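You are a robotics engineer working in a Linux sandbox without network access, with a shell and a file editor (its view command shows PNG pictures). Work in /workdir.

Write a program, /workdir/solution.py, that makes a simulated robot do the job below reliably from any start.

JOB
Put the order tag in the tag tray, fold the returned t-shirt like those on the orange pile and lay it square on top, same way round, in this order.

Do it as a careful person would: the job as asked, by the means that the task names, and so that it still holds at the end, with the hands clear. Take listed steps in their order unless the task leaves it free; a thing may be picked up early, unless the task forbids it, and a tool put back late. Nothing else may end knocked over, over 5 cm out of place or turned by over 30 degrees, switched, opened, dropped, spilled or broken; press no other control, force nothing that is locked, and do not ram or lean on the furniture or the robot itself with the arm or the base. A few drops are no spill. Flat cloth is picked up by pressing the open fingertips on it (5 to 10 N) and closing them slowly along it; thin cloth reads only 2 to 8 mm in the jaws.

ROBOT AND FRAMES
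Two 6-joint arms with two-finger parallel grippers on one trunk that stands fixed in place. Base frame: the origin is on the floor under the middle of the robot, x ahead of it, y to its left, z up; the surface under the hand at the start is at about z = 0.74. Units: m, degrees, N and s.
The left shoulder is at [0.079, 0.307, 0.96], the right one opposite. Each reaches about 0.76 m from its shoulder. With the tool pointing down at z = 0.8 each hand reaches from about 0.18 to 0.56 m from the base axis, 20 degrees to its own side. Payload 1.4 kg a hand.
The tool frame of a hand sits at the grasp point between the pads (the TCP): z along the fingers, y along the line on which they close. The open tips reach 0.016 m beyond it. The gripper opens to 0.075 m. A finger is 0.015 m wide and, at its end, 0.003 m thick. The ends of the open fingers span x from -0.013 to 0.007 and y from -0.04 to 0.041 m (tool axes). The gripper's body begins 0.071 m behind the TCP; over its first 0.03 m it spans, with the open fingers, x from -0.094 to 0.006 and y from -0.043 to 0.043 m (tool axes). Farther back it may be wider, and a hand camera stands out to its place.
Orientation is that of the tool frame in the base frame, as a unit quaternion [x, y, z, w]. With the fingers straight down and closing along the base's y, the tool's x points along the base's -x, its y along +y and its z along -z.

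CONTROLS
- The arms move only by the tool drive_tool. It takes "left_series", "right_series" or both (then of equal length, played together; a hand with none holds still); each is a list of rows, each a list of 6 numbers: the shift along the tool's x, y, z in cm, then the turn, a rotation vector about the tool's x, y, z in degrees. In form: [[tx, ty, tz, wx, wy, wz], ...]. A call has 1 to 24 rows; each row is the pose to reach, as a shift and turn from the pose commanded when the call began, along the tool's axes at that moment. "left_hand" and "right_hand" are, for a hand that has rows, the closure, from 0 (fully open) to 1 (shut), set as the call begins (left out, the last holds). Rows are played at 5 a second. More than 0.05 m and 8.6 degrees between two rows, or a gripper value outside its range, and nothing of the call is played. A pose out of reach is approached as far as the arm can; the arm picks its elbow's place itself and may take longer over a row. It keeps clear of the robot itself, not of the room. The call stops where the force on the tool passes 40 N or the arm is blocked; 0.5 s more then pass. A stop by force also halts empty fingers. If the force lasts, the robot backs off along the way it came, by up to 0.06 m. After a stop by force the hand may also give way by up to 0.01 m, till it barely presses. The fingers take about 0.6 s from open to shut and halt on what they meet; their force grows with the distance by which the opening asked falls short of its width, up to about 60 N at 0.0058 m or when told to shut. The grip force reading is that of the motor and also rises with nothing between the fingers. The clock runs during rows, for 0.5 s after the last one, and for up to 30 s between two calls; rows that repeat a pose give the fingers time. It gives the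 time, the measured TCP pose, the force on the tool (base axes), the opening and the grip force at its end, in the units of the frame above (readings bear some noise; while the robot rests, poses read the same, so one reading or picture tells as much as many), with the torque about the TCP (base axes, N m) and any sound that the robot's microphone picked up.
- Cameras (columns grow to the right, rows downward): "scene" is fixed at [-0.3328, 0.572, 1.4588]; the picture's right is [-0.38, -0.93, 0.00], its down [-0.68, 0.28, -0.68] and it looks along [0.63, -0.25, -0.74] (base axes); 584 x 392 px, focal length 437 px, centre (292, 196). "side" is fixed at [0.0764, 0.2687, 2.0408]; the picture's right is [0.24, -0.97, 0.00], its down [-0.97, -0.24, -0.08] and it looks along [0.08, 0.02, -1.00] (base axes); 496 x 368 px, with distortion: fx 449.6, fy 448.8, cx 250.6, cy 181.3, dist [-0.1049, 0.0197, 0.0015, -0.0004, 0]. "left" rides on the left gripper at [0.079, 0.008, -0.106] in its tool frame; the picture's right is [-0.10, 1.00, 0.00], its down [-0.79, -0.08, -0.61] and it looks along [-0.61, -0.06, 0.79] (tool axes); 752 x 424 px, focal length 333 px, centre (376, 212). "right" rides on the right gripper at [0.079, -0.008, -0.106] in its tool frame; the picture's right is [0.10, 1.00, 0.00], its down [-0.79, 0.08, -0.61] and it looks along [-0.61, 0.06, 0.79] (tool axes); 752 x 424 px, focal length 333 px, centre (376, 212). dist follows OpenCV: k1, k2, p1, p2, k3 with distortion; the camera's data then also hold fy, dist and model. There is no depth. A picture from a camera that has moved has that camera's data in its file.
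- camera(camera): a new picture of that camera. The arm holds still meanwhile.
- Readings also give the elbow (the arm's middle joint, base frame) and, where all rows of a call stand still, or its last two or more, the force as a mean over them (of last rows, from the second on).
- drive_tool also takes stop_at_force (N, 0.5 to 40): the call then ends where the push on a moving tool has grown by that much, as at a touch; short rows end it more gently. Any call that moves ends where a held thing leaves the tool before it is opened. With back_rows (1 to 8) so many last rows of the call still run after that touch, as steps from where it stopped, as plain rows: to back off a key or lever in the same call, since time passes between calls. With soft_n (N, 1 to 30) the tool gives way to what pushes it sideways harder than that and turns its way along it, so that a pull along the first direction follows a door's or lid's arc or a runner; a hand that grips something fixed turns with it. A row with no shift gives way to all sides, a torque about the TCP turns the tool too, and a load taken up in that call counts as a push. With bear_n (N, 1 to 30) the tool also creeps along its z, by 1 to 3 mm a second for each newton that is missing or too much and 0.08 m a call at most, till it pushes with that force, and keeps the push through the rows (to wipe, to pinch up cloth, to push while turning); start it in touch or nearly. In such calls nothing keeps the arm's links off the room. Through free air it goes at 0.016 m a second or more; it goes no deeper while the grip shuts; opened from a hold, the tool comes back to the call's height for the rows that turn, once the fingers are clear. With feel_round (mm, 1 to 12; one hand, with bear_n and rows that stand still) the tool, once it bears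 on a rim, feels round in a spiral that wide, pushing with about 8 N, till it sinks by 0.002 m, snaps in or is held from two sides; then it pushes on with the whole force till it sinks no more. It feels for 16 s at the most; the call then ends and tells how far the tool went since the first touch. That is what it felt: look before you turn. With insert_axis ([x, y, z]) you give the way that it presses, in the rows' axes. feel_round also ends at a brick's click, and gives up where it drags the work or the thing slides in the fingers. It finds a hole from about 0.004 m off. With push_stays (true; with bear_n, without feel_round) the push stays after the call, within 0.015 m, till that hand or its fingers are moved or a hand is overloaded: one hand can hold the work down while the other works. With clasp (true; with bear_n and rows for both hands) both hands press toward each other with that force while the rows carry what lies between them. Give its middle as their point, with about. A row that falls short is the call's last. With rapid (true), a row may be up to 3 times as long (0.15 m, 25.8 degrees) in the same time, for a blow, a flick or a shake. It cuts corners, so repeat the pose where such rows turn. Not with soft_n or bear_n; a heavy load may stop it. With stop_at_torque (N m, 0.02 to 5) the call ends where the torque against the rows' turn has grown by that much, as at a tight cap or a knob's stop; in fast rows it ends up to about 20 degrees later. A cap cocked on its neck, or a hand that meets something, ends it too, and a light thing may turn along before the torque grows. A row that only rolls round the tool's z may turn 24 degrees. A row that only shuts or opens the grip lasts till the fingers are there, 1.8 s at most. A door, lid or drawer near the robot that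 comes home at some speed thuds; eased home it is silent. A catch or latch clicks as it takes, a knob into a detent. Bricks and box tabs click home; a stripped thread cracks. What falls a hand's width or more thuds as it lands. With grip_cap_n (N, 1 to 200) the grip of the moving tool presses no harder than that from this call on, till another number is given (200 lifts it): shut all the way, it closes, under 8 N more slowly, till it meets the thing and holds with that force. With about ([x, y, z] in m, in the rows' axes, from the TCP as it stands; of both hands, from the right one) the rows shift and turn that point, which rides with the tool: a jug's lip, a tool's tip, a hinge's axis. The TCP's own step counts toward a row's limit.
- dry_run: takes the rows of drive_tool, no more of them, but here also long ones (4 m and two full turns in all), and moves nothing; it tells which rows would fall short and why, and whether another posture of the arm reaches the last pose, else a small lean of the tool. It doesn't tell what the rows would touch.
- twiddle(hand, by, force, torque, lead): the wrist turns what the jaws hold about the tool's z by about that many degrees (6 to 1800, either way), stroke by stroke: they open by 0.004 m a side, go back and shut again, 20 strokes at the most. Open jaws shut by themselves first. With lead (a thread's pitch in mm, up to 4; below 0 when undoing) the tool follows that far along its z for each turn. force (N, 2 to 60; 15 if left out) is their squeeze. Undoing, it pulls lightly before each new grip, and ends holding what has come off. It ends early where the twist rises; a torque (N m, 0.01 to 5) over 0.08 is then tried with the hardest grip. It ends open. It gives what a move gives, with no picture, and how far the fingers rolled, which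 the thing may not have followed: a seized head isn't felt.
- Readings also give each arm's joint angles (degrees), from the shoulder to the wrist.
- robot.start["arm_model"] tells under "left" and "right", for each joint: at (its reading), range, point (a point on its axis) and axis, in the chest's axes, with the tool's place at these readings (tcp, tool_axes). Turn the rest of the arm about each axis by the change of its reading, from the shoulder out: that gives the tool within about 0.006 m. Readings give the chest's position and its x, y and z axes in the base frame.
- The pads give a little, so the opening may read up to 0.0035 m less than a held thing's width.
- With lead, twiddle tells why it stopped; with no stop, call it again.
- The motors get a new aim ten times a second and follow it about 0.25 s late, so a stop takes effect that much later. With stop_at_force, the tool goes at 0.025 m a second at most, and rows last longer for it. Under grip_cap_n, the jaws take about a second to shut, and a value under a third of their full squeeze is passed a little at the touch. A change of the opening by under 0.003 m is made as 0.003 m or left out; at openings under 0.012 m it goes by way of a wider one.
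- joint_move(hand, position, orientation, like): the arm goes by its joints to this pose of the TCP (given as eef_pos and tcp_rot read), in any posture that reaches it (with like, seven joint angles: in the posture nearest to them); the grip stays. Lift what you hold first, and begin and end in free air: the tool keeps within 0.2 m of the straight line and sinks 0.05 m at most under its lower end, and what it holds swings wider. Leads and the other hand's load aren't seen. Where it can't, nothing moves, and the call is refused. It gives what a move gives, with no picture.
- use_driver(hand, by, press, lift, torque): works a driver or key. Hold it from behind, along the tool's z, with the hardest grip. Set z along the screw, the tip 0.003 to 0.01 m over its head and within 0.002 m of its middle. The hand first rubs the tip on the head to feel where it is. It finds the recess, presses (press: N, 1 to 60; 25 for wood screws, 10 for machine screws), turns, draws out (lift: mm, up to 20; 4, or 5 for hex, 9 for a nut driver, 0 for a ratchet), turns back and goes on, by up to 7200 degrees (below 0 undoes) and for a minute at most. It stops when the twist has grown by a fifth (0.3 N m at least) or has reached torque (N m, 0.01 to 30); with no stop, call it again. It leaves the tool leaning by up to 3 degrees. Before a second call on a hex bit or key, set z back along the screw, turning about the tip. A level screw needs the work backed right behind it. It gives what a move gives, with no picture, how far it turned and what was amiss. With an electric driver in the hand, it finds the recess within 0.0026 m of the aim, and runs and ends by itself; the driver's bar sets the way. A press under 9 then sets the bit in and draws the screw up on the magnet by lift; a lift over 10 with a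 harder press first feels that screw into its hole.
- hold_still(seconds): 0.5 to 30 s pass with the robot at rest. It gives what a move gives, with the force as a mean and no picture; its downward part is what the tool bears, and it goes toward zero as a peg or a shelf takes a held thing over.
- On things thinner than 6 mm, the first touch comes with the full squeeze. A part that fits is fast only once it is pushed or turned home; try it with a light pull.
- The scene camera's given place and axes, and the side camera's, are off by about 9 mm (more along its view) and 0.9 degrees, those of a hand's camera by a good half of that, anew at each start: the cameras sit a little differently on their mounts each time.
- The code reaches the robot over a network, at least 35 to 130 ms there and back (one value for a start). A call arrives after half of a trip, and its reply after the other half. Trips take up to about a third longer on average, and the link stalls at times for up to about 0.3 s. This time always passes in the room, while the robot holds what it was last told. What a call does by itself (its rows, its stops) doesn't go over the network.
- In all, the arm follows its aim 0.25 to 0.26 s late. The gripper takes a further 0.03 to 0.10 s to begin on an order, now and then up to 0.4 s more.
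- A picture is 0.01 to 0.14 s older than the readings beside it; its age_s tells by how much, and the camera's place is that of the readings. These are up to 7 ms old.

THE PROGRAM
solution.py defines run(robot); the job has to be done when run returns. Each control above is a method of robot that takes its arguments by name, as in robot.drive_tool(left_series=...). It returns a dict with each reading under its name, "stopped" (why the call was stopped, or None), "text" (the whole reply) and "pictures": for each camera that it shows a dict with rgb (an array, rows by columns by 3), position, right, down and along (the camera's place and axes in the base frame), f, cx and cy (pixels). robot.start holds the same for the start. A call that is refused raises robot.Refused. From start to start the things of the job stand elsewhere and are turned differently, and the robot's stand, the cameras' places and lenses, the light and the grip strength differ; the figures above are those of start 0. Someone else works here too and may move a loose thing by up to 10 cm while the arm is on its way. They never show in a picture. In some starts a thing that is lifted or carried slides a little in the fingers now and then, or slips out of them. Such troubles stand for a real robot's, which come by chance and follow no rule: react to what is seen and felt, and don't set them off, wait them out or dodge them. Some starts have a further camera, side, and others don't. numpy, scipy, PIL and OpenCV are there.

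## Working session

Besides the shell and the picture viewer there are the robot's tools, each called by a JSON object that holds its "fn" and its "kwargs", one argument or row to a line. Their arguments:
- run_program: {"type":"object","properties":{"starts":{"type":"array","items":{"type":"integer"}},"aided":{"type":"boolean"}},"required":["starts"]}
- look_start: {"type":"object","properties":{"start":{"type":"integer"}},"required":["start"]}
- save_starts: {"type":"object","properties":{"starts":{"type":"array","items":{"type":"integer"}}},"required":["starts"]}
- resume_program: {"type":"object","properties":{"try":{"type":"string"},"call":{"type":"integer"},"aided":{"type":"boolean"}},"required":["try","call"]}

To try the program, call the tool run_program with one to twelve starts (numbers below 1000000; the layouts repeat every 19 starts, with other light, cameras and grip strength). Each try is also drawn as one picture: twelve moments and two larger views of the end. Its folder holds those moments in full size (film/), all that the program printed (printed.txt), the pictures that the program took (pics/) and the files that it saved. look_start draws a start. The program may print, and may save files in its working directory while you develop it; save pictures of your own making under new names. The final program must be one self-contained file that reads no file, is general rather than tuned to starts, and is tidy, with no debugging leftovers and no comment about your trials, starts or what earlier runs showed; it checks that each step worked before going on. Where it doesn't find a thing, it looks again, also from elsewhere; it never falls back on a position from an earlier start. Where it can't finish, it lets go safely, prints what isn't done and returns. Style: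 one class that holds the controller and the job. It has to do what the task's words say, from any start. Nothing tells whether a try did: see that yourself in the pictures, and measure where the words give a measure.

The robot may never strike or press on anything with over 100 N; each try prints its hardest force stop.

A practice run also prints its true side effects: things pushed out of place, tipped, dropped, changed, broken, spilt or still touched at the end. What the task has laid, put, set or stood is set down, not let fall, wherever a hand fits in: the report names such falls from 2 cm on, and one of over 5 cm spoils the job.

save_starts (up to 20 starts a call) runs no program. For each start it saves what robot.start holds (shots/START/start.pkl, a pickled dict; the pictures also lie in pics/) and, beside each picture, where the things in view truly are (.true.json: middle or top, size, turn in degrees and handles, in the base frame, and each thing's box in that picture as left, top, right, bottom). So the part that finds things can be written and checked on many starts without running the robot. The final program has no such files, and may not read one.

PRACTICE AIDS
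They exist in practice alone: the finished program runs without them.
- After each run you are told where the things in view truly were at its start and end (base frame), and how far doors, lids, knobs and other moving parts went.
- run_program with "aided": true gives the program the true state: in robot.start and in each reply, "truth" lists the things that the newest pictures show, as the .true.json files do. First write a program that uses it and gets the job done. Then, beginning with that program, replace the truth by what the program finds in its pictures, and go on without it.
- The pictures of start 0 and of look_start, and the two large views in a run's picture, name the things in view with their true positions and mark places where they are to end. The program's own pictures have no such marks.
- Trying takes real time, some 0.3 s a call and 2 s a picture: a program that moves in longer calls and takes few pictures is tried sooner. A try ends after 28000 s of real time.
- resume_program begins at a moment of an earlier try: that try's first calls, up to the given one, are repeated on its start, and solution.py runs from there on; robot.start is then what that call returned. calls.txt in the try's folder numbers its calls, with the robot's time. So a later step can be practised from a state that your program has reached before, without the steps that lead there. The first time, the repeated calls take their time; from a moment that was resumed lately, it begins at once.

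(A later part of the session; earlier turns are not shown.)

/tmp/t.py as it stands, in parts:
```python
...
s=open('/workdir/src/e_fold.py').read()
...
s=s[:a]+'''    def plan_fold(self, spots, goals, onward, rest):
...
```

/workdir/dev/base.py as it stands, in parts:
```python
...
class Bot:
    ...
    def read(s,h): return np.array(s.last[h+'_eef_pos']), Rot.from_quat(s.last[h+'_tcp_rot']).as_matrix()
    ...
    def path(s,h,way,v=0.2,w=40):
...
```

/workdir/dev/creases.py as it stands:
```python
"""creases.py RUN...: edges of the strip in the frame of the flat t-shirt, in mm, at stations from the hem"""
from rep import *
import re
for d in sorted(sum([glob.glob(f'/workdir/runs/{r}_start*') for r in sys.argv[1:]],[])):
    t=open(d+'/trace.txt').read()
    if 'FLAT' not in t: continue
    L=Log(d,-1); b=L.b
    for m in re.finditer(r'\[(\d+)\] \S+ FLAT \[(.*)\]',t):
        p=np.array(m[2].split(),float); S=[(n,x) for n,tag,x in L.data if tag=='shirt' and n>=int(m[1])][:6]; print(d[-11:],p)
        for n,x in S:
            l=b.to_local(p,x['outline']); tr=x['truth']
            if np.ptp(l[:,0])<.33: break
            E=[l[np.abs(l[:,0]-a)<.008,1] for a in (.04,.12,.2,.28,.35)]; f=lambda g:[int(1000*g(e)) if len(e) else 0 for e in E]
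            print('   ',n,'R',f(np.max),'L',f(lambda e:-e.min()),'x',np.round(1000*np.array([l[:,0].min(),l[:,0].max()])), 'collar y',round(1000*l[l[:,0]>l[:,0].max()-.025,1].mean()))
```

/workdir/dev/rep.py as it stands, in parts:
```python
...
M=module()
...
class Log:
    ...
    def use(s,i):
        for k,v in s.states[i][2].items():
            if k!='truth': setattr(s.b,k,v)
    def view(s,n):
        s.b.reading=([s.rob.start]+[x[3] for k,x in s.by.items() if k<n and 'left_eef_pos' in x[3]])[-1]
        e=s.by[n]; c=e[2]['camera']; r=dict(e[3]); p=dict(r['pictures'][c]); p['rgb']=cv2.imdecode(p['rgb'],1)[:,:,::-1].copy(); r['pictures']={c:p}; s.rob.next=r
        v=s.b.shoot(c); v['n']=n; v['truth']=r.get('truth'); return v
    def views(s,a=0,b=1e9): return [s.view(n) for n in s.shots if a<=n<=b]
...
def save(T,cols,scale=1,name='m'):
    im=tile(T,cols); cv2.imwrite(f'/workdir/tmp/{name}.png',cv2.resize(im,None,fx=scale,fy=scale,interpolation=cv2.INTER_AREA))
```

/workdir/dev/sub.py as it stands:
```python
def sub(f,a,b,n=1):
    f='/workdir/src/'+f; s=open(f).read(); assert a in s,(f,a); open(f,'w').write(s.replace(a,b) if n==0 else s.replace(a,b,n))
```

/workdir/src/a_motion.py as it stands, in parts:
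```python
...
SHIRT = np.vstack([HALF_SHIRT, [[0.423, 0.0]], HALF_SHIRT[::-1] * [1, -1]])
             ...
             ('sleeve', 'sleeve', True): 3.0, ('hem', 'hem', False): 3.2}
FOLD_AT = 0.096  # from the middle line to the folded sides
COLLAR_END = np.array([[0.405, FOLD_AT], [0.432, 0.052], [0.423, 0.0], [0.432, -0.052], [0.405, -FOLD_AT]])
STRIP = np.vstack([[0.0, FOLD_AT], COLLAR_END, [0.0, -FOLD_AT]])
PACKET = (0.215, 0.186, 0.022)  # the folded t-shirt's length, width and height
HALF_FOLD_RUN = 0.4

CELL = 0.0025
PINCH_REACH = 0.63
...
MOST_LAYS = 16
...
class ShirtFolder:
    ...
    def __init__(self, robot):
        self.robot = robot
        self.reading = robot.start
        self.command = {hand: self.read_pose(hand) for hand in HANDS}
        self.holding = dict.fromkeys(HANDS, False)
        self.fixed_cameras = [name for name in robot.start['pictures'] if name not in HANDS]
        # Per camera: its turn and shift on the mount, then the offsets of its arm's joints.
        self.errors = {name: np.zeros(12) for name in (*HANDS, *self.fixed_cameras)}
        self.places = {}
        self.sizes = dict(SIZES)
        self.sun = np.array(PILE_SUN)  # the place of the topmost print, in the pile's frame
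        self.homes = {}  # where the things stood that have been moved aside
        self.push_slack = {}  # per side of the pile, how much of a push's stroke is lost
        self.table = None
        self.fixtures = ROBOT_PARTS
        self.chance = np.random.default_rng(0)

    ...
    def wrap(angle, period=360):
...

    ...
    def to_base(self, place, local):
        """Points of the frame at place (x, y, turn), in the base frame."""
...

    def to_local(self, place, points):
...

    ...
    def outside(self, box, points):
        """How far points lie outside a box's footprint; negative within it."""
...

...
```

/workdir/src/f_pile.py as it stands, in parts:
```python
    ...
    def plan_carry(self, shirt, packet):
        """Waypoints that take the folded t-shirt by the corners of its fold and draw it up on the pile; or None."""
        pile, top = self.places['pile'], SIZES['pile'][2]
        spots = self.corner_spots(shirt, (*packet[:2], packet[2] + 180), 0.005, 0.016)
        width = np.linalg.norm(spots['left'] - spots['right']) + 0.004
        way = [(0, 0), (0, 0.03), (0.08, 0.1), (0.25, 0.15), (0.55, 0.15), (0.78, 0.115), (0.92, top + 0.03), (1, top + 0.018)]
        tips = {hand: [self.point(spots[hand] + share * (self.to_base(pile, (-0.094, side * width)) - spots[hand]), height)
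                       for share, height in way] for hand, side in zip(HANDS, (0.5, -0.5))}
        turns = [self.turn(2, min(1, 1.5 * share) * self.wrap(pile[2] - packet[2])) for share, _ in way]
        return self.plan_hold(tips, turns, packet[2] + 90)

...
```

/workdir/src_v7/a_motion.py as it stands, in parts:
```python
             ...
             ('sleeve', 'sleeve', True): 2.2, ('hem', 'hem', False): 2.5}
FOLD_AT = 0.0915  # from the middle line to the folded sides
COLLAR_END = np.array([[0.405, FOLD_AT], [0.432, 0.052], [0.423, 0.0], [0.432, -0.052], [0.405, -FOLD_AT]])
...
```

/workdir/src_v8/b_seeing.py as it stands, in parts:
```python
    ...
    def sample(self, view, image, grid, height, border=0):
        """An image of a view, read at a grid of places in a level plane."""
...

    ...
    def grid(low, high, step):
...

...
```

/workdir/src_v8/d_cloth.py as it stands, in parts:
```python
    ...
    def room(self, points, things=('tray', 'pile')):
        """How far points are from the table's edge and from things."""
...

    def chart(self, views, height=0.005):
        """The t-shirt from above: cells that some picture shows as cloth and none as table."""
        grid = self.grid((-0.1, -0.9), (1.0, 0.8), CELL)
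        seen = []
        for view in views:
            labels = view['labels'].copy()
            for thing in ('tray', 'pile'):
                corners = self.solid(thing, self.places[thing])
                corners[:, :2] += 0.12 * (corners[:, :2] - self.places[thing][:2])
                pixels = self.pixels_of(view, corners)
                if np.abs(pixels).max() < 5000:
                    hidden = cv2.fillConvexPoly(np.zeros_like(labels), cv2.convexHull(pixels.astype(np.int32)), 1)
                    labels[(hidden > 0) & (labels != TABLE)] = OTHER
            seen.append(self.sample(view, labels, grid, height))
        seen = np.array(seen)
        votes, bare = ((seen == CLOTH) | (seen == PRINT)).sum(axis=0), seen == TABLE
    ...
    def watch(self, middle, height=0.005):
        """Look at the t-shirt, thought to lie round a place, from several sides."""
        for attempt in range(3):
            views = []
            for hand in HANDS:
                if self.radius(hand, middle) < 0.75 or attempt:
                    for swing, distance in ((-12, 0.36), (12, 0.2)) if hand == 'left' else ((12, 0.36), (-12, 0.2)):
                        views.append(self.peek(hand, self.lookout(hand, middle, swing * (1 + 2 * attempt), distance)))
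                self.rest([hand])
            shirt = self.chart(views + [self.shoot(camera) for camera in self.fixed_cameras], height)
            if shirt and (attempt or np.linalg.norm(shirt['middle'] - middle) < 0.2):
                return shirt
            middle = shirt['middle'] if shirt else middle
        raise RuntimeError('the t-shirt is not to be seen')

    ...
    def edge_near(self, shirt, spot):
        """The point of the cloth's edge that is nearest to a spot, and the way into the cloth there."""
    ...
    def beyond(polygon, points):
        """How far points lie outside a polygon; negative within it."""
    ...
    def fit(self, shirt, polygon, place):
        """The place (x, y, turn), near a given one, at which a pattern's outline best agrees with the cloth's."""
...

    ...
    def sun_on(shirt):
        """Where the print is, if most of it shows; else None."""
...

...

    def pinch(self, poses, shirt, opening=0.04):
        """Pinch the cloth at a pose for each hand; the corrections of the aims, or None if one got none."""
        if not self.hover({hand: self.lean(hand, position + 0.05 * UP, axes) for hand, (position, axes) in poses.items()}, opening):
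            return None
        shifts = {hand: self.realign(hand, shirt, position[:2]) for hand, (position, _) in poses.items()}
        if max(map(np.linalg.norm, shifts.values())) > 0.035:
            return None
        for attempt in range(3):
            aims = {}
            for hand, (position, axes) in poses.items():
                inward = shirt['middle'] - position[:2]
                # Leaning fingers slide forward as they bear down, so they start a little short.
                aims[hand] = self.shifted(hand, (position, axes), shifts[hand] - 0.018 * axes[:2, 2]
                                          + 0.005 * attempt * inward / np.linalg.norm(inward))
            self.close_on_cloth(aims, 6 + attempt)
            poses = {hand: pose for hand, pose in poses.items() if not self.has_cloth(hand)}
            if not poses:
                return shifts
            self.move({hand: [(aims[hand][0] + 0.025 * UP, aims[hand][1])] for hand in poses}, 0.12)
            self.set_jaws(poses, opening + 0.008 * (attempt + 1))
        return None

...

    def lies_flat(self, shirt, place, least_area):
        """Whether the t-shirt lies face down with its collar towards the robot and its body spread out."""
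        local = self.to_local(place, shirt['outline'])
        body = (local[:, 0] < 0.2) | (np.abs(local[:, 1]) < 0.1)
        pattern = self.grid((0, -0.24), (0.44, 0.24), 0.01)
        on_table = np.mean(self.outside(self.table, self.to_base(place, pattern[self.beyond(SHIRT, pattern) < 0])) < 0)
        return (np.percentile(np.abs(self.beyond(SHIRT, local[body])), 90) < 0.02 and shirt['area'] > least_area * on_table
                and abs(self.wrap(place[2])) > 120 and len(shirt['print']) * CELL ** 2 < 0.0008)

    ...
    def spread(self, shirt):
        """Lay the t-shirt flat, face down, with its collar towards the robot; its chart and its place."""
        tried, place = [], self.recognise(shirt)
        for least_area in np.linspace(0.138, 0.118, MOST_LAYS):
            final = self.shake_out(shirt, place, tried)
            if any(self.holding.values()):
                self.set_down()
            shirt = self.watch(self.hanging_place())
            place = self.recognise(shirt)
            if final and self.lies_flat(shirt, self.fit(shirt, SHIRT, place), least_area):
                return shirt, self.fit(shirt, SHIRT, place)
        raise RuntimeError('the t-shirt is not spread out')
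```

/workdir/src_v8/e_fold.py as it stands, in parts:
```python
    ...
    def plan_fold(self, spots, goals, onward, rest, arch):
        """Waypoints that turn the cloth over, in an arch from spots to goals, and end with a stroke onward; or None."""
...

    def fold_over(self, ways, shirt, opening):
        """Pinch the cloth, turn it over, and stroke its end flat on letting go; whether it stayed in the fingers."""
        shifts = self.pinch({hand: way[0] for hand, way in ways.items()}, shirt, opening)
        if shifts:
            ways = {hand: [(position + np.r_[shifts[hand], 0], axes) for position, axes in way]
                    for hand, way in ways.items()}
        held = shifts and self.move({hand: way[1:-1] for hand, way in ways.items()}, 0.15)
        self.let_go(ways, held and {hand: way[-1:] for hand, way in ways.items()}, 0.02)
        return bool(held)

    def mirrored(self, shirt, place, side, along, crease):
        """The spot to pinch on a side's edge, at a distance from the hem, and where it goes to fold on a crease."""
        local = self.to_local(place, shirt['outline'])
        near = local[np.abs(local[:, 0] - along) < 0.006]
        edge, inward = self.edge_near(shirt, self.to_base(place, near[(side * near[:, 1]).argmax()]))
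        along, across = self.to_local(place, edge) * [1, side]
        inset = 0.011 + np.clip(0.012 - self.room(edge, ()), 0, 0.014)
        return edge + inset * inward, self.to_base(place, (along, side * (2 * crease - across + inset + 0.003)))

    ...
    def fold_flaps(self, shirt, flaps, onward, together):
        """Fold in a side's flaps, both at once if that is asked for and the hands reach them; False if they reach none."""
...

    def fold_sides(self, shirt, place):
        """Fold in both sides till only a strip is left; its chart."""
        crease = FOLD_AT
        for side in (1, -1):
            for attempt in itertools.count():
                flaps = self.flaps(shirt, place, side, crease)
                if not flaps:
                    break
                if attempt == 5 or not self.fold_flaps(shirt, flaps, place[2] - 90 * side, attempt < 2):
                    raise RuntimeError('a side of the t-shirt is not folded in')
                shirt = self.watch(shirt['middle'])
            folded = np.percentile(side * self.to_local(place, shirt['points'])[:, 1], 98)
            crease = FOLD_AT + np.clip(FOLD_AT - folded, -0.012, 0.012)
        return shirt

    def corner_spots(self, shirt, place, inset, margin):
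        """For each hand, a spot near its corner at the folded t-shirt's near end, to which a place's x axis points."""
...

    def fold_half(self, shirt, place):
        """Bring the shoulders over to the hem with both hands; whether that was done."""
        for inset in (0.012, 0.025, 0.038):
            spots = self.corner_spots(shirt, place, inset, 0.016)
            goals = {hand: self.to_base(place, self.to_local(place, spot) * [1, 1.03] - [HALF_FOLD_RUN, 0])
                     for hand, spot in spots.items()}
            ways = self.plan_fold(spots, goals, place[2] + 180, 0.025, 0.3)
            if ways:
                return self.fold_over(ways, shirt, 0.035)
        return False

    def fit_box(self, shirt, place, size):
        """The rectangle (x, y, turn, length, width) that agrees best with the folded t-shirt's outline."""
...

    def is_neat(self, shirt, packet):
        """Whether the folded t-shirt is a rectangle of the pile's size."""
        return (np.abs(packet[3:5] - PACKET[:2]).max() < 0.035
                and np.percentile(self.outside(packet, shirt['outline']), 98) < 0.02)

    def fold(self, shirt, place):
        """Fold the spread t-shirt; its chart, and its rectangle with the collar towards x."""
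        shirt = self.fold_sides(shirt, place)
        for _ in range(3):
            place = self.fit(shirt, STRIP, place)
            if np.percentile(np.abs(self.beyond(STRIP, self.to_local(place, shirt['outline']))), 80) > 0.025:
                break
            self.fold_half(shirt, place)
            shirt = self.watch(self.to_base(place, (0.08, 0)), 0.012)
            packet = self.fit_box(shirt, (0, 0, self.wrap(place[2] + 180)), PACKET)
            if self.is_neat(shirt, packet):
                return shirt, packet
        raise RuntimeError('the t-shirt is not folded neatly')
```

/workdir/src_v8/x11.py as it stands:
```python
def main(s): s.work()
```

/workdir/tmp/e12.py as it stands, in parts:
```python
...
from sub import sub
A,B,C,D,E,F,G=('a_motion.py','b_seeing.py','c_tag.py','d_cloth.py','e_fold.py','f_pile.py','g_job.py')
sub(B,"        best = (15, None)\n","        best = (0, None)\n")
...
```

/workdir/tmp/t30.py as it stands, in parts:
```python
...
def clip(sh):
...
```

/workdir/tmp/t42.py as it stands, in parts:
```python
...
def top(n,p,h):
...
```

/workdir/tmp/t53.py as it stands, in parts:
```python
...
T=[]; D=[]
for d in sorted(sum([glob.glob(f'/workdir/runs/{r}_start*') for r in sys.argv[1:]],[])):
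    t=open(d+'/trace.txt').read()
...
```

```bash
cd /workdir/dev && OMP_NUM_THREADS=1 python creases.py 036 034 | grep -v "^$" | cut -c1-140; diff <(sed -n '/def plan_fold/,/def fold_sides/p' ../src_v6/e_fold.py) <(sed -n '/def plan_fold/,/def fold_sides/p' ../src/e_fold.py) | head -80
```

```text
034_start21 [  0.677  -0.002 180.816]
    377 R [152, 158, 160, 209, 198] L [157, 158, 159, 195, 196] x [ -6. 435.] collar y -1
    405 R [72, 73, 72, 71, 73] L [155, 153, 154, 193, 191] x [-13. 429.] collar y -1
    431 R [67, 66, 65, 64, 65] L [97, 101, 102, 98, 99] x [-15. 424.] collar y -9
034_start22 [  0.727  -0.002 179.457]
    281 R [135, 149, 154, 185, 183] L [149, 153, 157, 194, 193] x [ -7. 432.] collar y -4
    306 R [75, 91, 94, 98, 101] L [149, 153, 157, 194, 193] x [ -7. 427.] collar y 2
    338 R [75, 91, 97, 95, 98] L [89, 85, 87, 84, 83] x [ -3. 420.] collar y -2
034_start24 [  0.685  -0.022 177.426]
    380 R [132, 148, 154, 193, 153] L [155, 154, 158, 207, 179] x [ -6. 427.] collar y 7
    406 R [77, 91, 99, 103, 101] L [155, 157, 160, 204, 176] x [-12. 419.] collar y 9
    439 R [77, 88, 94, 92, 88] L [75, 76, 75, 72, 71] x [-10. 415.] collar y 4
034_start27 [  0.681   0.029 168.458]
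    246 R [136, 151, 157, 192, 171] L [157, 153, 153, 159, 176] x [ -1. 431.] collar y -8
    273 R [72, 88, 92, 90, 87] L [164, 159, 154, 159, 175] x [-12. 425.] collar y -6
    298 R [72, 87, 92, 88, 86] L [101, 107, 122, 155, 163] x [-12. 419.] collar y -5
    320 R [71, 88, 91, 89, 86] L [101, 108, 110, 103, 99] x [-12. 421.] collar y -4
034_start28 [  0.704  -0.004 180.921]
    238 R [152, 159, 157, 176, 190] L [159, 158, 159, 178, 184] x [ -6. 425.] collar y 2
    264 R [85, 89, 90, 91, 90] L [157, 156, 157, 178, 179] x [-11. 425.] collar y 1
    289 R [82, 84, 82, 81, 80] L [97, 95, 89, 83, 82] x [-12. 425.] collar y 7
034_start29 [  0.679  -0.003 180.382]
    314 R [154, 158, 158, 195, 204] L [155, 158, 159, 177, 200] x [ -7. 442.] collar y 14
    342 R [74, 81, 88, 90, 87] L [150, 153, 154, 174, 197] x [-11. 434.] collar y 9
    368 R [74, 81, 90, 90, 87] L [150, 153, 154, 174, 197] x [-11. 434.] collar y 7
    401 R [39, 106, 143, 145, 119] L [-21, 51, 156, 167, 160] x [ 42. 443.] collar y -120
    435 R [0, 123, 150, 147, 207] L [0, 106, 114, 109, 102] x [117. 453.] collar y 2
    466 R [134, 148, 155, 177, 192] L [140, 133, 136, 177, 175] x [-14. 419.] collar y 9
034_start30 [  0.678  -0.008 178.59 ]
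    408 R [153, 157, 159, 176, 190] L [149, 155, 160, 191, 182] x [-10. 434.] collar y 2
    432 R [63, 90, 94, 96, 98] L [149, 154, 155, 188, 177] x [-21. 424.] collar y 3
034_start31 [  0.68   -0.004 181.575]
    201 R [132, 145, 148, 175, 181] L [145, 157, 157, 191, 188] x [ -9. 437.] collar y 17
    228 R [80, 87, 85, 86, 89] L [145, 157, 157, 191, 183] x [-14. 427.] collar y 12
    254 R [80, 85, 78, 80, 81] L [95, 97, 99, 94, 98] x [-17. 422.] collar y 5
034_start37 [  0.708  -0.003 180.285]
    320 R [144, 148, 156, 183, 195] L [155, 156, 154, 209, 142] x [-13. 418.] collar y 14
    347 R [84, 93, 101, 100, 100] L [155, 156, 154, 209, 142] x [-13. 413.] collar y 17
    379 R [84, 93, 96, 98, 95] L [160, 161, 159, 211, 152] x [-15. 408.] collar y 8
    420 R [81, 88, 86, 85, 77] L [93, 86, 86, 79, 74] x [-37. 401.] collar y 0
036_start39 [  0.694  -0.137 200.974]
    395 R [148, 154, 160, 191, 179] L [154, 158, 157, 200, 176] x [ -3. 414.] collar y 2
    419 R [99, 97, 108, 175, 142] L [153, 158, 156, 198, 173] x [-18. 409.] collar y 0
    443 R [101, 99, 97, 91, 80] L [153, 157, 156, 198, 174] x [-17. 412.] collar y -5
    469 R [101, 99, 97, 89, 78] L [81, 96, 94, 89, 103] x [-17. 411.] collar y 6
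    481 R [96, 95, 96, 87, 74] L [81, 99, 98, 95, 110] x [-13. 407.] collar y 1
    493 R [96, 92, 96, 88, 74] L [81, 99, 98, 95, 109] x [-13. 407.] collar y 2
036_start41 [  0.701  -0.003 179.197]
    328 R [160, 163, 164, 211, 191] L [159, 158, 157, 189, 185] x [ -9. 431.] collar y 4
    355 R [75, 83, 82, 83, 81] L [157, 158, 157, 189, 180] x [-10. 430.] collar y 8
    391 R [62, 68, 67, 68, 67] L [95, 91, 85, 81, 83] x [-15. 427.] collar y -5
    413 R [65, 71, 67, 68, 67] L [95, 91, 85, 81, 83] x [-15. 424.] collar y -4
036_start46 [  0.636   0.048 173.548]
    217 R [154, 157, 159, 214, 230] L [138, 149, 157, 205, 194] x [-24. 422.] collar y -3
    244 R [89, 86, 83, 79, 76] L [138, 149, 157, 202, 192] x [-24. 421.] collar y -16
    269 R [85, 80, 78, 75, 72] L [147, 154, 160, 204, 184] x [-33. 414.] collar y -16
    294 R [84, 75, 74, 70, 70] L [120, 141, 197, 204, 164] x [-32. 410.] collar y -17
    317 R [85, 76, 75, 70, 69] L [130, 117, 108, 101, 104] x [-41. 410.] collar y -12
    343 R [80, 70, 68, 67, 63] L [124, 120, 111, 101, 101] x [-49. 403.] collar y -16
036_start48 [  0.681  -0.006 181.923]
    347 R [137, 154, 157, 174, 189] L [157, 157, 157, 187, 182] x [ -6. 431.] collar y 1
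    376 R [82, 80, 75, 72, 70] L [155, 155, 155, 187, 177] x [-10. 428.] collar y 2
    403 R [82, 75, 70, 66, 67] L [110, 110, 105, 100, 97] x [-10. 426.] collar y 2
    443 R [85, 75, 70, 67, 62] L [110, 112, 108, 102, 102] x [ -7. 423.] collar y -9
    483 R [87, 77, 72, 64, 57] L [105, 110, 107, 102, 102] x [  1. 435.] collar y -8
036_start49 [  0.678   0.011 179.388]
    352 R [156, 157, 158, 191, 189] L [146, 152, 159, 183, 190] x [-11. 437.] collar y 1
    379 R [91, 92, 85, 81, 79] L [146, 152, 159, 183, 185] x [-15. 435.] collar y -1
    407 R [89, 89, 80, 76, 77] L [98, 100, 99, 105, 95] x [-14. 433.] collar y -4
036_start51 [  0.674   0.003 178.348]
    213 R [161, 159, 161, 183, 198] L [161, 161, 161, 181, 174] x [ -5. 433.] collar y 1
    239 R [91, 86, 86, 83, 80] L [155, 153, 151, 181, 169] x [-11. 437.] collar y 7
    268 R [89, 84, 83, 78, 73] L [106, 103, 101, 96, 99] x [-12. 430.] collar y -2
036_start53 [  0.675   0.005 180.07 ]
    251 R [159, 159, 164, 197, 199] L [162, 162, 160, 192, 195] x [-10. 437.] collar y -6
    279 R [92, 94, 87, 84, 84] L [160, 162, 160, 190, 192] x [-12. 435.] collar y -6
    305 R [82, 92, 82, 79, 74] L [112, 107, 102, 95, 92] x [ -5. 430.] collar y -6
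036_start56 [  0.709  -0.004 182.095]
    261 R [152, 158, 156, 171, 188] L [158, 158, 159, 191, 194] x [ -2. 439.] collar y 14
    289 R [76, 88, 96, 100, 106] L [158, 156, 156, 189, 191] x [ -7. 428.] collar y 12
    322 R [74, 84, 89, 96, 96] L [108, 103, 101, 89, 84] x [-12. 420.] collar y 2
33c33,34
<         return edge + 0.011 * inward, self.to_base(place, (along, side * (2 * crease - across + 0.014)))
---
>         inset = 0.011 + np.clip(0.012 - self.room(edge, ()), 0, 0.014)
>         return edge + inset * inward, self.to_base(place, (along, side * (2 * crease - across + inset + 0.003)))
47,50c48,53
<     def fold_flaps(self, shirt, flaps, onward):
<         """Fold in a side's flaps, both at once if the hands reach them; False if they reach none."""
<         choices = [dict(zip(hands, (move, flaps[1][0]))) for move in flaps[0] for hands in (HANDS, HANDS[::-1])
<                    if len(flaps) == 2]
---
>     def fold_flaps(self, shirt, flaps, onward, together):
>         """Fold in a side's flaps, both at once if that is asked for and the hands reach them; False if they reach none."""
>         choices = [dict(zip(hands, (flaps[0][hem], flaps[1][sleeve])))
>                    for hem, sleeve in ((0, 0), (1, 0), (0, 1), (1, 1), (2, 0), (1, 2)) for hands in (HANDS, HANDS[::-1])
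>                    if together and len(flaps) == 2]
>         choices = [choice for choice in choices if all(self.radius(hand, move[0]) < 0.66 for hand, move in choice.items())]
```

```bash
cd /workdir/dev && cat > cutter.py <<'E'
import re
def cut(f,name,new):
    f='/workdir/src/'+f; s=open(f).read()
    m=re.search(r'    def %s\(.*?(?=\n    def |\n    @|\n    # ---|\Z)'%name,s,re.S); assert m,name
    open(f,'w').write(s[:m.start()]+new.strip('\n')+'\n'+s[m.end():])
E
python - <<'E'
from sub import sub
from cutter import cut
sub('a_motion.py',"FOLD_AT = 0.096","FOLD_AT = 0.091")
sub('a_motion.py',"""STRIP = np.vstack([[0.0, FOLD_AT], COLLAR_END, [0.0, -FOLD_AT]])
PACKET = (0.215, 0.186, 0.022)  # the folded t-shirt's length, width and height
HALF_FOLD_RUN = 0.4
""","""STRIP = np.vstack([[0.0, FOLD_AT], COLLAR_END, [0.0, -FOLD_AT]])
ONE_SIDE_IN = np.vstack([STRIP[:4], SHIRT[-6:]])
PACKET = (0.22, 0.184, 0.022)  # the folded t-shirt's length, width and height
HALF_FOLD_AT = 0.211
""")
sub('a_motion.py',"""        self.table = None
""","""        self.leniency = 0.0  # added to the tolerances for the folds; it grows with every new beginning
        self.table = None
""")
sub('d_cloth.py','def pinch(self, poses, shirt, opening=0.04):','def pinch(self, poses, shirt, opening=0.04, tries=3):')
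sub('d_cloth.py',"""        for attempt in range(3):
            aims = {}""","""        for attempt in range(tries):
            aims = {}""")
sub('d_cloth.py',"def lies_flat(self, shirt, place, least_area):","def lies_flat(self, shirt, place, tolerance):")
sub('d_cloth.py',"""< 0.02 and shirt['area'] > least_area * on_table
""","""< tolerance
                and shirt['area'] > (0.15 - 1.6 * tolerance) * on_table
""")
sub('d_cloth.py',"for least_area in np.linspace(0.138, 0.118, MOST_LAYS):","for tolerance in np.linspace(0.009, 0.022, MOST_LAYS):")
sub('d_cloth.py',"SHIRT, place), least_area):","SHIRT, place), tolerance):")
sub('e_fold.py',"shirt, opening)\n        if shifts:","shirt, opening, 1)\n        if shifts:")
cut('e_fold.py','mirrored','''
    def mirrored(self, shirt, place, side, along, crease, inset):
        """The spot to pinch by a side's edge, at a distance from the hem, and where it goes to fold on a crease."""
        local = self.to_local(place, shirt['outline'])
        near = local[np.abs(local[:, 0] - along) < 0.006]
        edge, inward = self.edge_near(shirt, self.to_base(place, near[(side * near[:, 1]).argmax()]))
        along, across = self.to_local(place, edge) * [1, side]
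        inset += np.clip(0.012 - self.room(edge, ()), 0, 0.014)
        return edge + inset * inward, self.to_base(place, (along, side * (2 * crease - across + inset + 0.003)))
''')
cut('e_fold.py','flaps','''
    def flaps(self, shirt, place, side, inset):
        """The hem's end and the sleeve, as far as they stick out on a side: for each, the moves that would fold it in."""
        along, across = (self.to_local(place, shirt['points']) * [1, side]).T
        hem, found = np.percentile(along, 0.5), []
        if across[along < hem + 0.06].max() > FOLD_AT + 0.028:
            found.append([self.mirrored(shirt, place, side, hem + up, FOLD_AT + 0.001, inset) for up in (0.025, 0.045, 0.07)])
        along, across = along[along > hem + 0.06], across[along > hem + 0.06]
        if across.max() > FOLD_AT + 0.028:
            widest = along[across > across.max() - 0.03].mean()
            # The sleeve's long flap pulls its crease inward.
            found.append([self.mirrored(shirt, place, side, max(widest - down, hem + 0.03), FOLD_AT + 0.011, inset)
                          for down in (0, 0.02, 0.04)])
        return found
''')
cut('e_fold.py','fold_sides','''
    def fold_sides(self, shirt, place):
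        """Fold in both sides till only a strip is left; its chart."""
        for side in (1, -1):
            for attempt in itertools.count():
                flaps = self.flaps(shirt, place, side, 0.012 + 0.002 * min(attempt, 3))
                if not flaps:
                    break
                if attempt == 6 or not self.fold_flaps(shirt, flaps, place[2] - 90 * side, attempt < 3):
                    raise RuntimeError('a side of the t-shirt is not folded in')
                shirt = self.watch(shirt['middle'])
            place = self.fit(shirt, ONE_SIDE_IN, place)
        return shirt
''')
cut('e_fold.py','fold_half','''
    def fold_half(self, shirt, place, least_inset):
        """Bring the shoulders over to the hem with both hands."""
        for inset in least_inset + np.array([0, 0.012, 0.024, 0.036]):
            spots = self.corner_spots(shirt, place, inset, 0.017)
            goals = {hand: self.to_base(place, self.to_local(place, spot) * [-1, 1.04] + [2 * HALF_FOLD_AT, 0])
                     for hand, spot in spots.items()}
            ways = self.plan_fold(spots, goals, place[2] + 180, 0.025, 0.3)
            if ways:
                self.fold_over(ways, shirt, 0.03)
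                return
        raise RuntimeError('the shoulders of the t-shirt are out of reach')
''')
cut('e_fold.py','is_neat','''
    def is_neat(self, shirt, packet):
        """Whether the folded t-shirt is a rectangle of the pile's size, with its print in the middle on top."""
        sun = self.sun_on(shirt)
        return (np.abs(packet[3:5] - PACKET[:2]).max() < 0.02 + self.leniency
                and np.percentile(self.outside(packet, shirt['outline']), 99) < 0.013 + self.leniency
                and sun is not None and abs(self.to_local(packet, sun)[1]) < 0.022 + self.leniency)
''')
cut('e_fold.py','fold','''
    def fold(self, shirt, place):
        """Fold the spread t-shirt; its chart, and its rectangle with the collar towards x."""
        shirt = self.fold_sides(shirt, place)
        for inset in (0.018, 0.02, 0.023, 0.026, 0.03):
            place = self.fit(shirt, STRIP, place)
            if np.percentile(np.abs(self.beyond(STRIP, self.to_local(place, shirt['outline']))), 80) > 0.02 + self.leniency:
                break
            self.fold_half(shirt, place, inset)
            shirt = self.watch(self.to_base(place, (0.08, 0)), 0.012)
            packet = self.fit_box(shirt, (0, 0, self.wrap(place[2] + 180)), PACKET)
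            if self.is_neat(shirt, packet):
                return shirt, packet
        raise RuntimeError('the t-shirt is not folded neatly')
''')
sub('f_pile.py',"(-0.094, side * width)","(-0.088, side * width)")
E
cat ../tmp/t42.py; cat ../tmp/t33.py; cat ../tmp/t25.py; grep -h "JUDGE\|INSPECT" ../runs/036_start*/trace.txt
```

```text
import sys; sys.path.insert(0,'/workdir/dev')
from rep import *
L=Log('/workdir/runs/036_start48',-1); b=L.b; T=[]
def top(n,p,h):
    v=L.view(n); G=b.to_base(p,b.grid((-.15,-.14),(.15,.14),.0006)[::-1,::-1]); im=np.ascontiguousarray(b.sample(v,v['rgb'].astype('f4'),G,h)[:,:,::-1]); im=np.clip(im*200/np.percentile(im[...,2],97),0,255).astype('u1')
    px=lambda x,y:(int((.14-y)/.0006),int((.15-x)/.0006)); cv2.rectangle(im,px(.1145,.0945),px(-.1145,-.0945),(0,255,0),1); return cv2.putText(im,str(n),(3,14),0,.5,(0,255,255),1)
N=[n for n in L.shots if 592<n<=602]; print(N)
for n in N: T.append(top(n,(.356,-.011,-.7),.06))
for n in [n for n in L.shots if 612<n<=624]: T.append(top(n,(.356,-.011,-.7),.08))
save(T,4)
import sys; sys.path.insert(0,'/workdir/tmp')
from t25 import *
T=[]
for n in (1,6,0,7):
    l=setup(n); r=b.plan_final_lay([]); q=b.plan_final_lay(['pile']); cr=r[0]>q[0]+.02
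    b.places['tray']=b.parking_place('tray',r[1] if cr else q[1])
    if cr: b.places['pile']=b.parking_place('pile',r[1])
    im,px,box=draw(n); end=b.plan_final_lay()[1]; print(n,end,b.hanging_place(),b.places)
    cv2.polylines(im,[px(b.to_base(np.r_[end[:2],end[2]+180],M.SHIRT))],True,(0,180,0),1)
    for (w,d,m,h),col in zip(((.42,.33,.03,None),(.3,.25,.12,None),(.35,.34,.03,'left'),(.35,-.34,.03,'right'),(.35,.34,.03,'right'),(.35,-.34,.03,'left')),((0,0,255),(255,0,255),(200,200,0),(100,100,100),(0,200,200),(255,150,150))):
        e=b.plan_lay(w,d,m,h); way=np.sign(d)*b.direction(e[2]); P=[b.pair(e[:2]+a*way,e[2],w,hh) for a,hh in b.descent(abs(d),abs(d))]
        print('  ',w,d,h,e,[float(round(b.arms_gap(q),2)) if all(q.values()) else None for q in P])
        cv2.polylines(im,[px(b.to_base(e,[(0,w/2),(0,-w/2),(d,-.15),(d,.15)]))],True,col,1)
    T.append(im)
save(T,2,1.4)
import sys; sys.path.insert(0,'/workdir/tmp')
from t8 import *
def canvas(res=0.003):
    im=np.full((int(1.3/res),int(1.6/res),3),255,'u1'); px=lambda p:np.round(np.stack([(0.65-np.asarray(p)[...,1])/res,(1.1-np.asarray(p)[...,0])/res],-1)).astype(np.int32)
    def box(B,col,t=1): cv2.polylines(im,[px(b.to_base(B,np.array([(1,1),(1,-1),(-1,-1),(-1,1)])*np.array(B[3:5])/2))],True,col,t)
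    return im,px,box
def draw(n,extra=None):
    im,px,box=canvas(); box(b.table,(120,120,0),2); box(b.box_of('tray'),(255,0,0),2); box((*b.places['pile'],.229,.189),(0,120,255),2); box(M.MOUNTING_PLATE,(0,0,0))
    cv2.line(im,px(b.places['pile'][:2]),px(b.to_base(b.places['pile'],(.11,0))),(0,120,255),2)
    for h in M.HANDS:
        for r,c in((.635,(0,0,0)),(.49,(190,190,190))): cv2.circle(im,px(M.BASE[h][:2]),int(r/.003),c,1)
    for x in np.arange(0,1.1,.2): cv2.putText(im,'%.1f'%x,px((x,.65)),0,.4,(0,0,0))
    for y in np.arange(-.8,.7,.2): cv2.putText(im,'%.1f'%y,px((-.19,y)),0,.4,(0,0,0))
    cv2.putText(im,str(n),(30,20),0,.7,(0,0,255),2); return im,px,box
if __name__=='__main__':
    T=[]
    for n in map(int,sys.argv[1:]):
        l=setup(n); im,px,box=draw(n); t=l['tr']
        cv2.circle(im,px(t['returned t-shirt']['centre'][:2]),int(.1/.003),(0,120,255),1); cv2.circle(im,px(t['order tag']['centre'][:2]),6,(0,200,200),-1)
        sc,end=b.plan_final_lay([]); cv2.polylines(im,[px(b.to_base(np.r_[end[:2],end[2]+180],M.SHIRT))],True,(0,180,0),1); print(n,sc,end,b.table); T.append(im)
    save(T,3)
[624] t=855/2448 INSPECT True [-0.039 -0.011  1.191]
[624] t=855/2448 JUDGE corners [[-118, 92], [-117, -86], [111, -46], [85, 85]] neck [94, -12] own [[42, 32], [30, -99], [-66, -72], [-7, 53]] z [7, 22, 13, 14, 2] top 0.038
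[706] t=965/2608 JUDGE corners [[-120, 91], [-117, -88], [112, -46], [84, 86]] neck [95, -10] own [[42, 32], [31, -98], [-64, -74], [-8, 52]] z [7, 21, 13, 14, 2] top 0.038
[547] t=799/2249 INSPECT True [-0.049 -0.004  0.117]
[547] t=799/2249 JUDGE corners [[-115, 90], [-116, -87], [97, -76], [85, 92]] neck [94, -4] own [[66, 31], [68, -40], [-30, -38], [-48, 100]] z [14, 9, 9, -26, 2] top 0.035
[647] t=951/2591 JUDGE corners [[-117, -87], [96, -78], [85, 91], [-116, 89]] neck [95, -6] own [[67, 29], [67, -41], [-30, -38], [-46, 93]] z [14, 9, 9, -29, 2] top 0.035
[487] t=655/1863 INSPECT True [-0.048 -0.018 -2.798]
[487] t=655/1863 JUDGE corners [[-109, 80], [-113, -91], [80, -101], [73, 105]] neck [91, -6] own [[78, 60], [75, -57], [-30, -46], [-20, 75]] z [10, 10, 13, 14, 2] top 0.038
[713] t=979/2455 JUDGE corners [[-114, -94], [80, -104], [72, 103], [-110, 77]] neck [91, -6] own [[77, 58], [75, -60], [-30, -48], [-20, 73]] z [10, 10, 13, 13, 2] top 0.038
[939] t=1307/2870 JUDGE corners [[-115, -95], [79, -104], [72, 101], [-110, 77]] neck [90, -6] own [[76, 57], [74, -59], [-31, -49], [-21, 72]] z [10, 10, 12, 13, 2] top 0.037
[497] t=701/1925 INSPECT False [-0.089  0.019 -7.374]
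[497] t=701/1925 JUDGE corners [[28, 622], [-56, 462], [122, 391], [190, 552]] neck [150, 450] own [[166, 516], [135, 467], [-14, 464], [96, 548]] z [-33, -32, -31, -34, -35] top 0.001
[695] t=1005/2493 JUDGE corners [[-79, 55], [-117, -85], [52, -160], [86, -19]] neck [67, -92] own [[55, -55], [36, -98], [-86, -101], [-3, -15]] z [-35, -25, -33, -34, -23] top 0.008
[714] t=1029/2519 JUDGE corners [[-79, 55], [-117, -85], [53, -161], [86, -19]] neck [67, -92] own [[55, -55], [36, -98], [-85, -101], [-3, -15]] z [-35, -25, -33, -34, -23] top 0.008
```

```bash
cd /workdir/dev && python - <<'E'
from sub import sub
from cutter import cut
sub('a_motion.py',"PACKET = (0.22, 0.184, 0.022)","PACKET = (0.214, 0.184, 0.022)")
sub('f_pile.py',"(-0.088, side * width)","(-0.086, side * width)")
sub('d_cloth.py',"def chart(self, views, height=0.005):","def chart(self, views, height=0.005, things=('tray', 'pile')):")
sub('d_cloth.py',"""            for thing in ('tray', 'pile'):
                corners""","""            for thing in things:
                corners""")
E
cd .. && ./mk.sh src/x11.py && cd dev && cat > ../tmp/t54.py <<'E'
import sys; sys.path.insert(0,'/workdir/dev')
from rep import *
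import re
T=[]
for d in sorted(sum([glob.glob(f'/workdir/runs/{r}_start*') for r in sys.argv[1:]],[])):
    t=open(d+'/trace.txt').read()
    if 'INSPECT' not in t: continue
    L=Log(d,-1); b=L.b
    for i,(n,tag,st) in enumerate(L.states):
        if tag!='laid': continue
        L.use(i); V=L.views(0,0); N=[m for m in L.shots if m<=n][-4:]; V=[L.view(m) for m in N]; p=b.places['pile']
        sh=b.chart(V,0.075,['tray']); o=b.outside((*p,*M.PILE_FOOT),sh['outline']); sun=b.sun_on(sh)
        print(d,n,np.percentile(o,[50,90,98,100]),sun is not None and b.to_local(p,sun),b.sun,len(sh['print'])*M.CELL**2)
        G=b.to_base(p,b.grid((-.17,-.16),(.17,.16),.0008)[::-1,::-1]); px=lambda l:np.round(np.c_[(.16-l[:,1])/.0008,(.17-l[:,0])/.0008]).astype(np.int32)
        for v in V:
            im=np.ascontiguousarray(b.sample(v,v['rgb'].astype('f4'),G,.075)[:,:,::-1]); im=np.clip(im*200/np.percentile(im[...,2],97),0,255).astype('u1')
            cv2.polylines(im,[px(np.array([(1,1),(1,-1),(-1,-1),(-1,1)])*M.PILE_FOOT/2)],True,(0,255,0),1); cv2.polylines(im,[px(b.to_local(p,sh['outline']))],True,(255,255,255),1); T.append(cv2.putText(im,d[-11:],(3,14),0,.5,(0,255,255),1))
save(T,4)
E
OMP_NUM_THREADS=1 python ../tmp/t54.py 036
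```

```text
/workdir/runs/036_start48 624 [0.47  0.513 0.521 0.525] False [-0.039 -0.011  1.191] 0.0
/workdir/runs/036_start49 547 [-0.001  0.008  0.01   0.015] [-0.047 -0.003] [-0.049 -0.004  0.117] 0.00418125
/workdir/runs/036_start53 487 [-0.003  0.008  0.016  0.018] [-0.047 -0.018] [-0.048 -0.018 -2.798] 0.00441875
/workdir/runs/036_start56 497 [0.385 0.49  0.497 0.499] [ 0.096 -0.508] [-0.089  0.019 -7.374] 0.0035375000000000003
```

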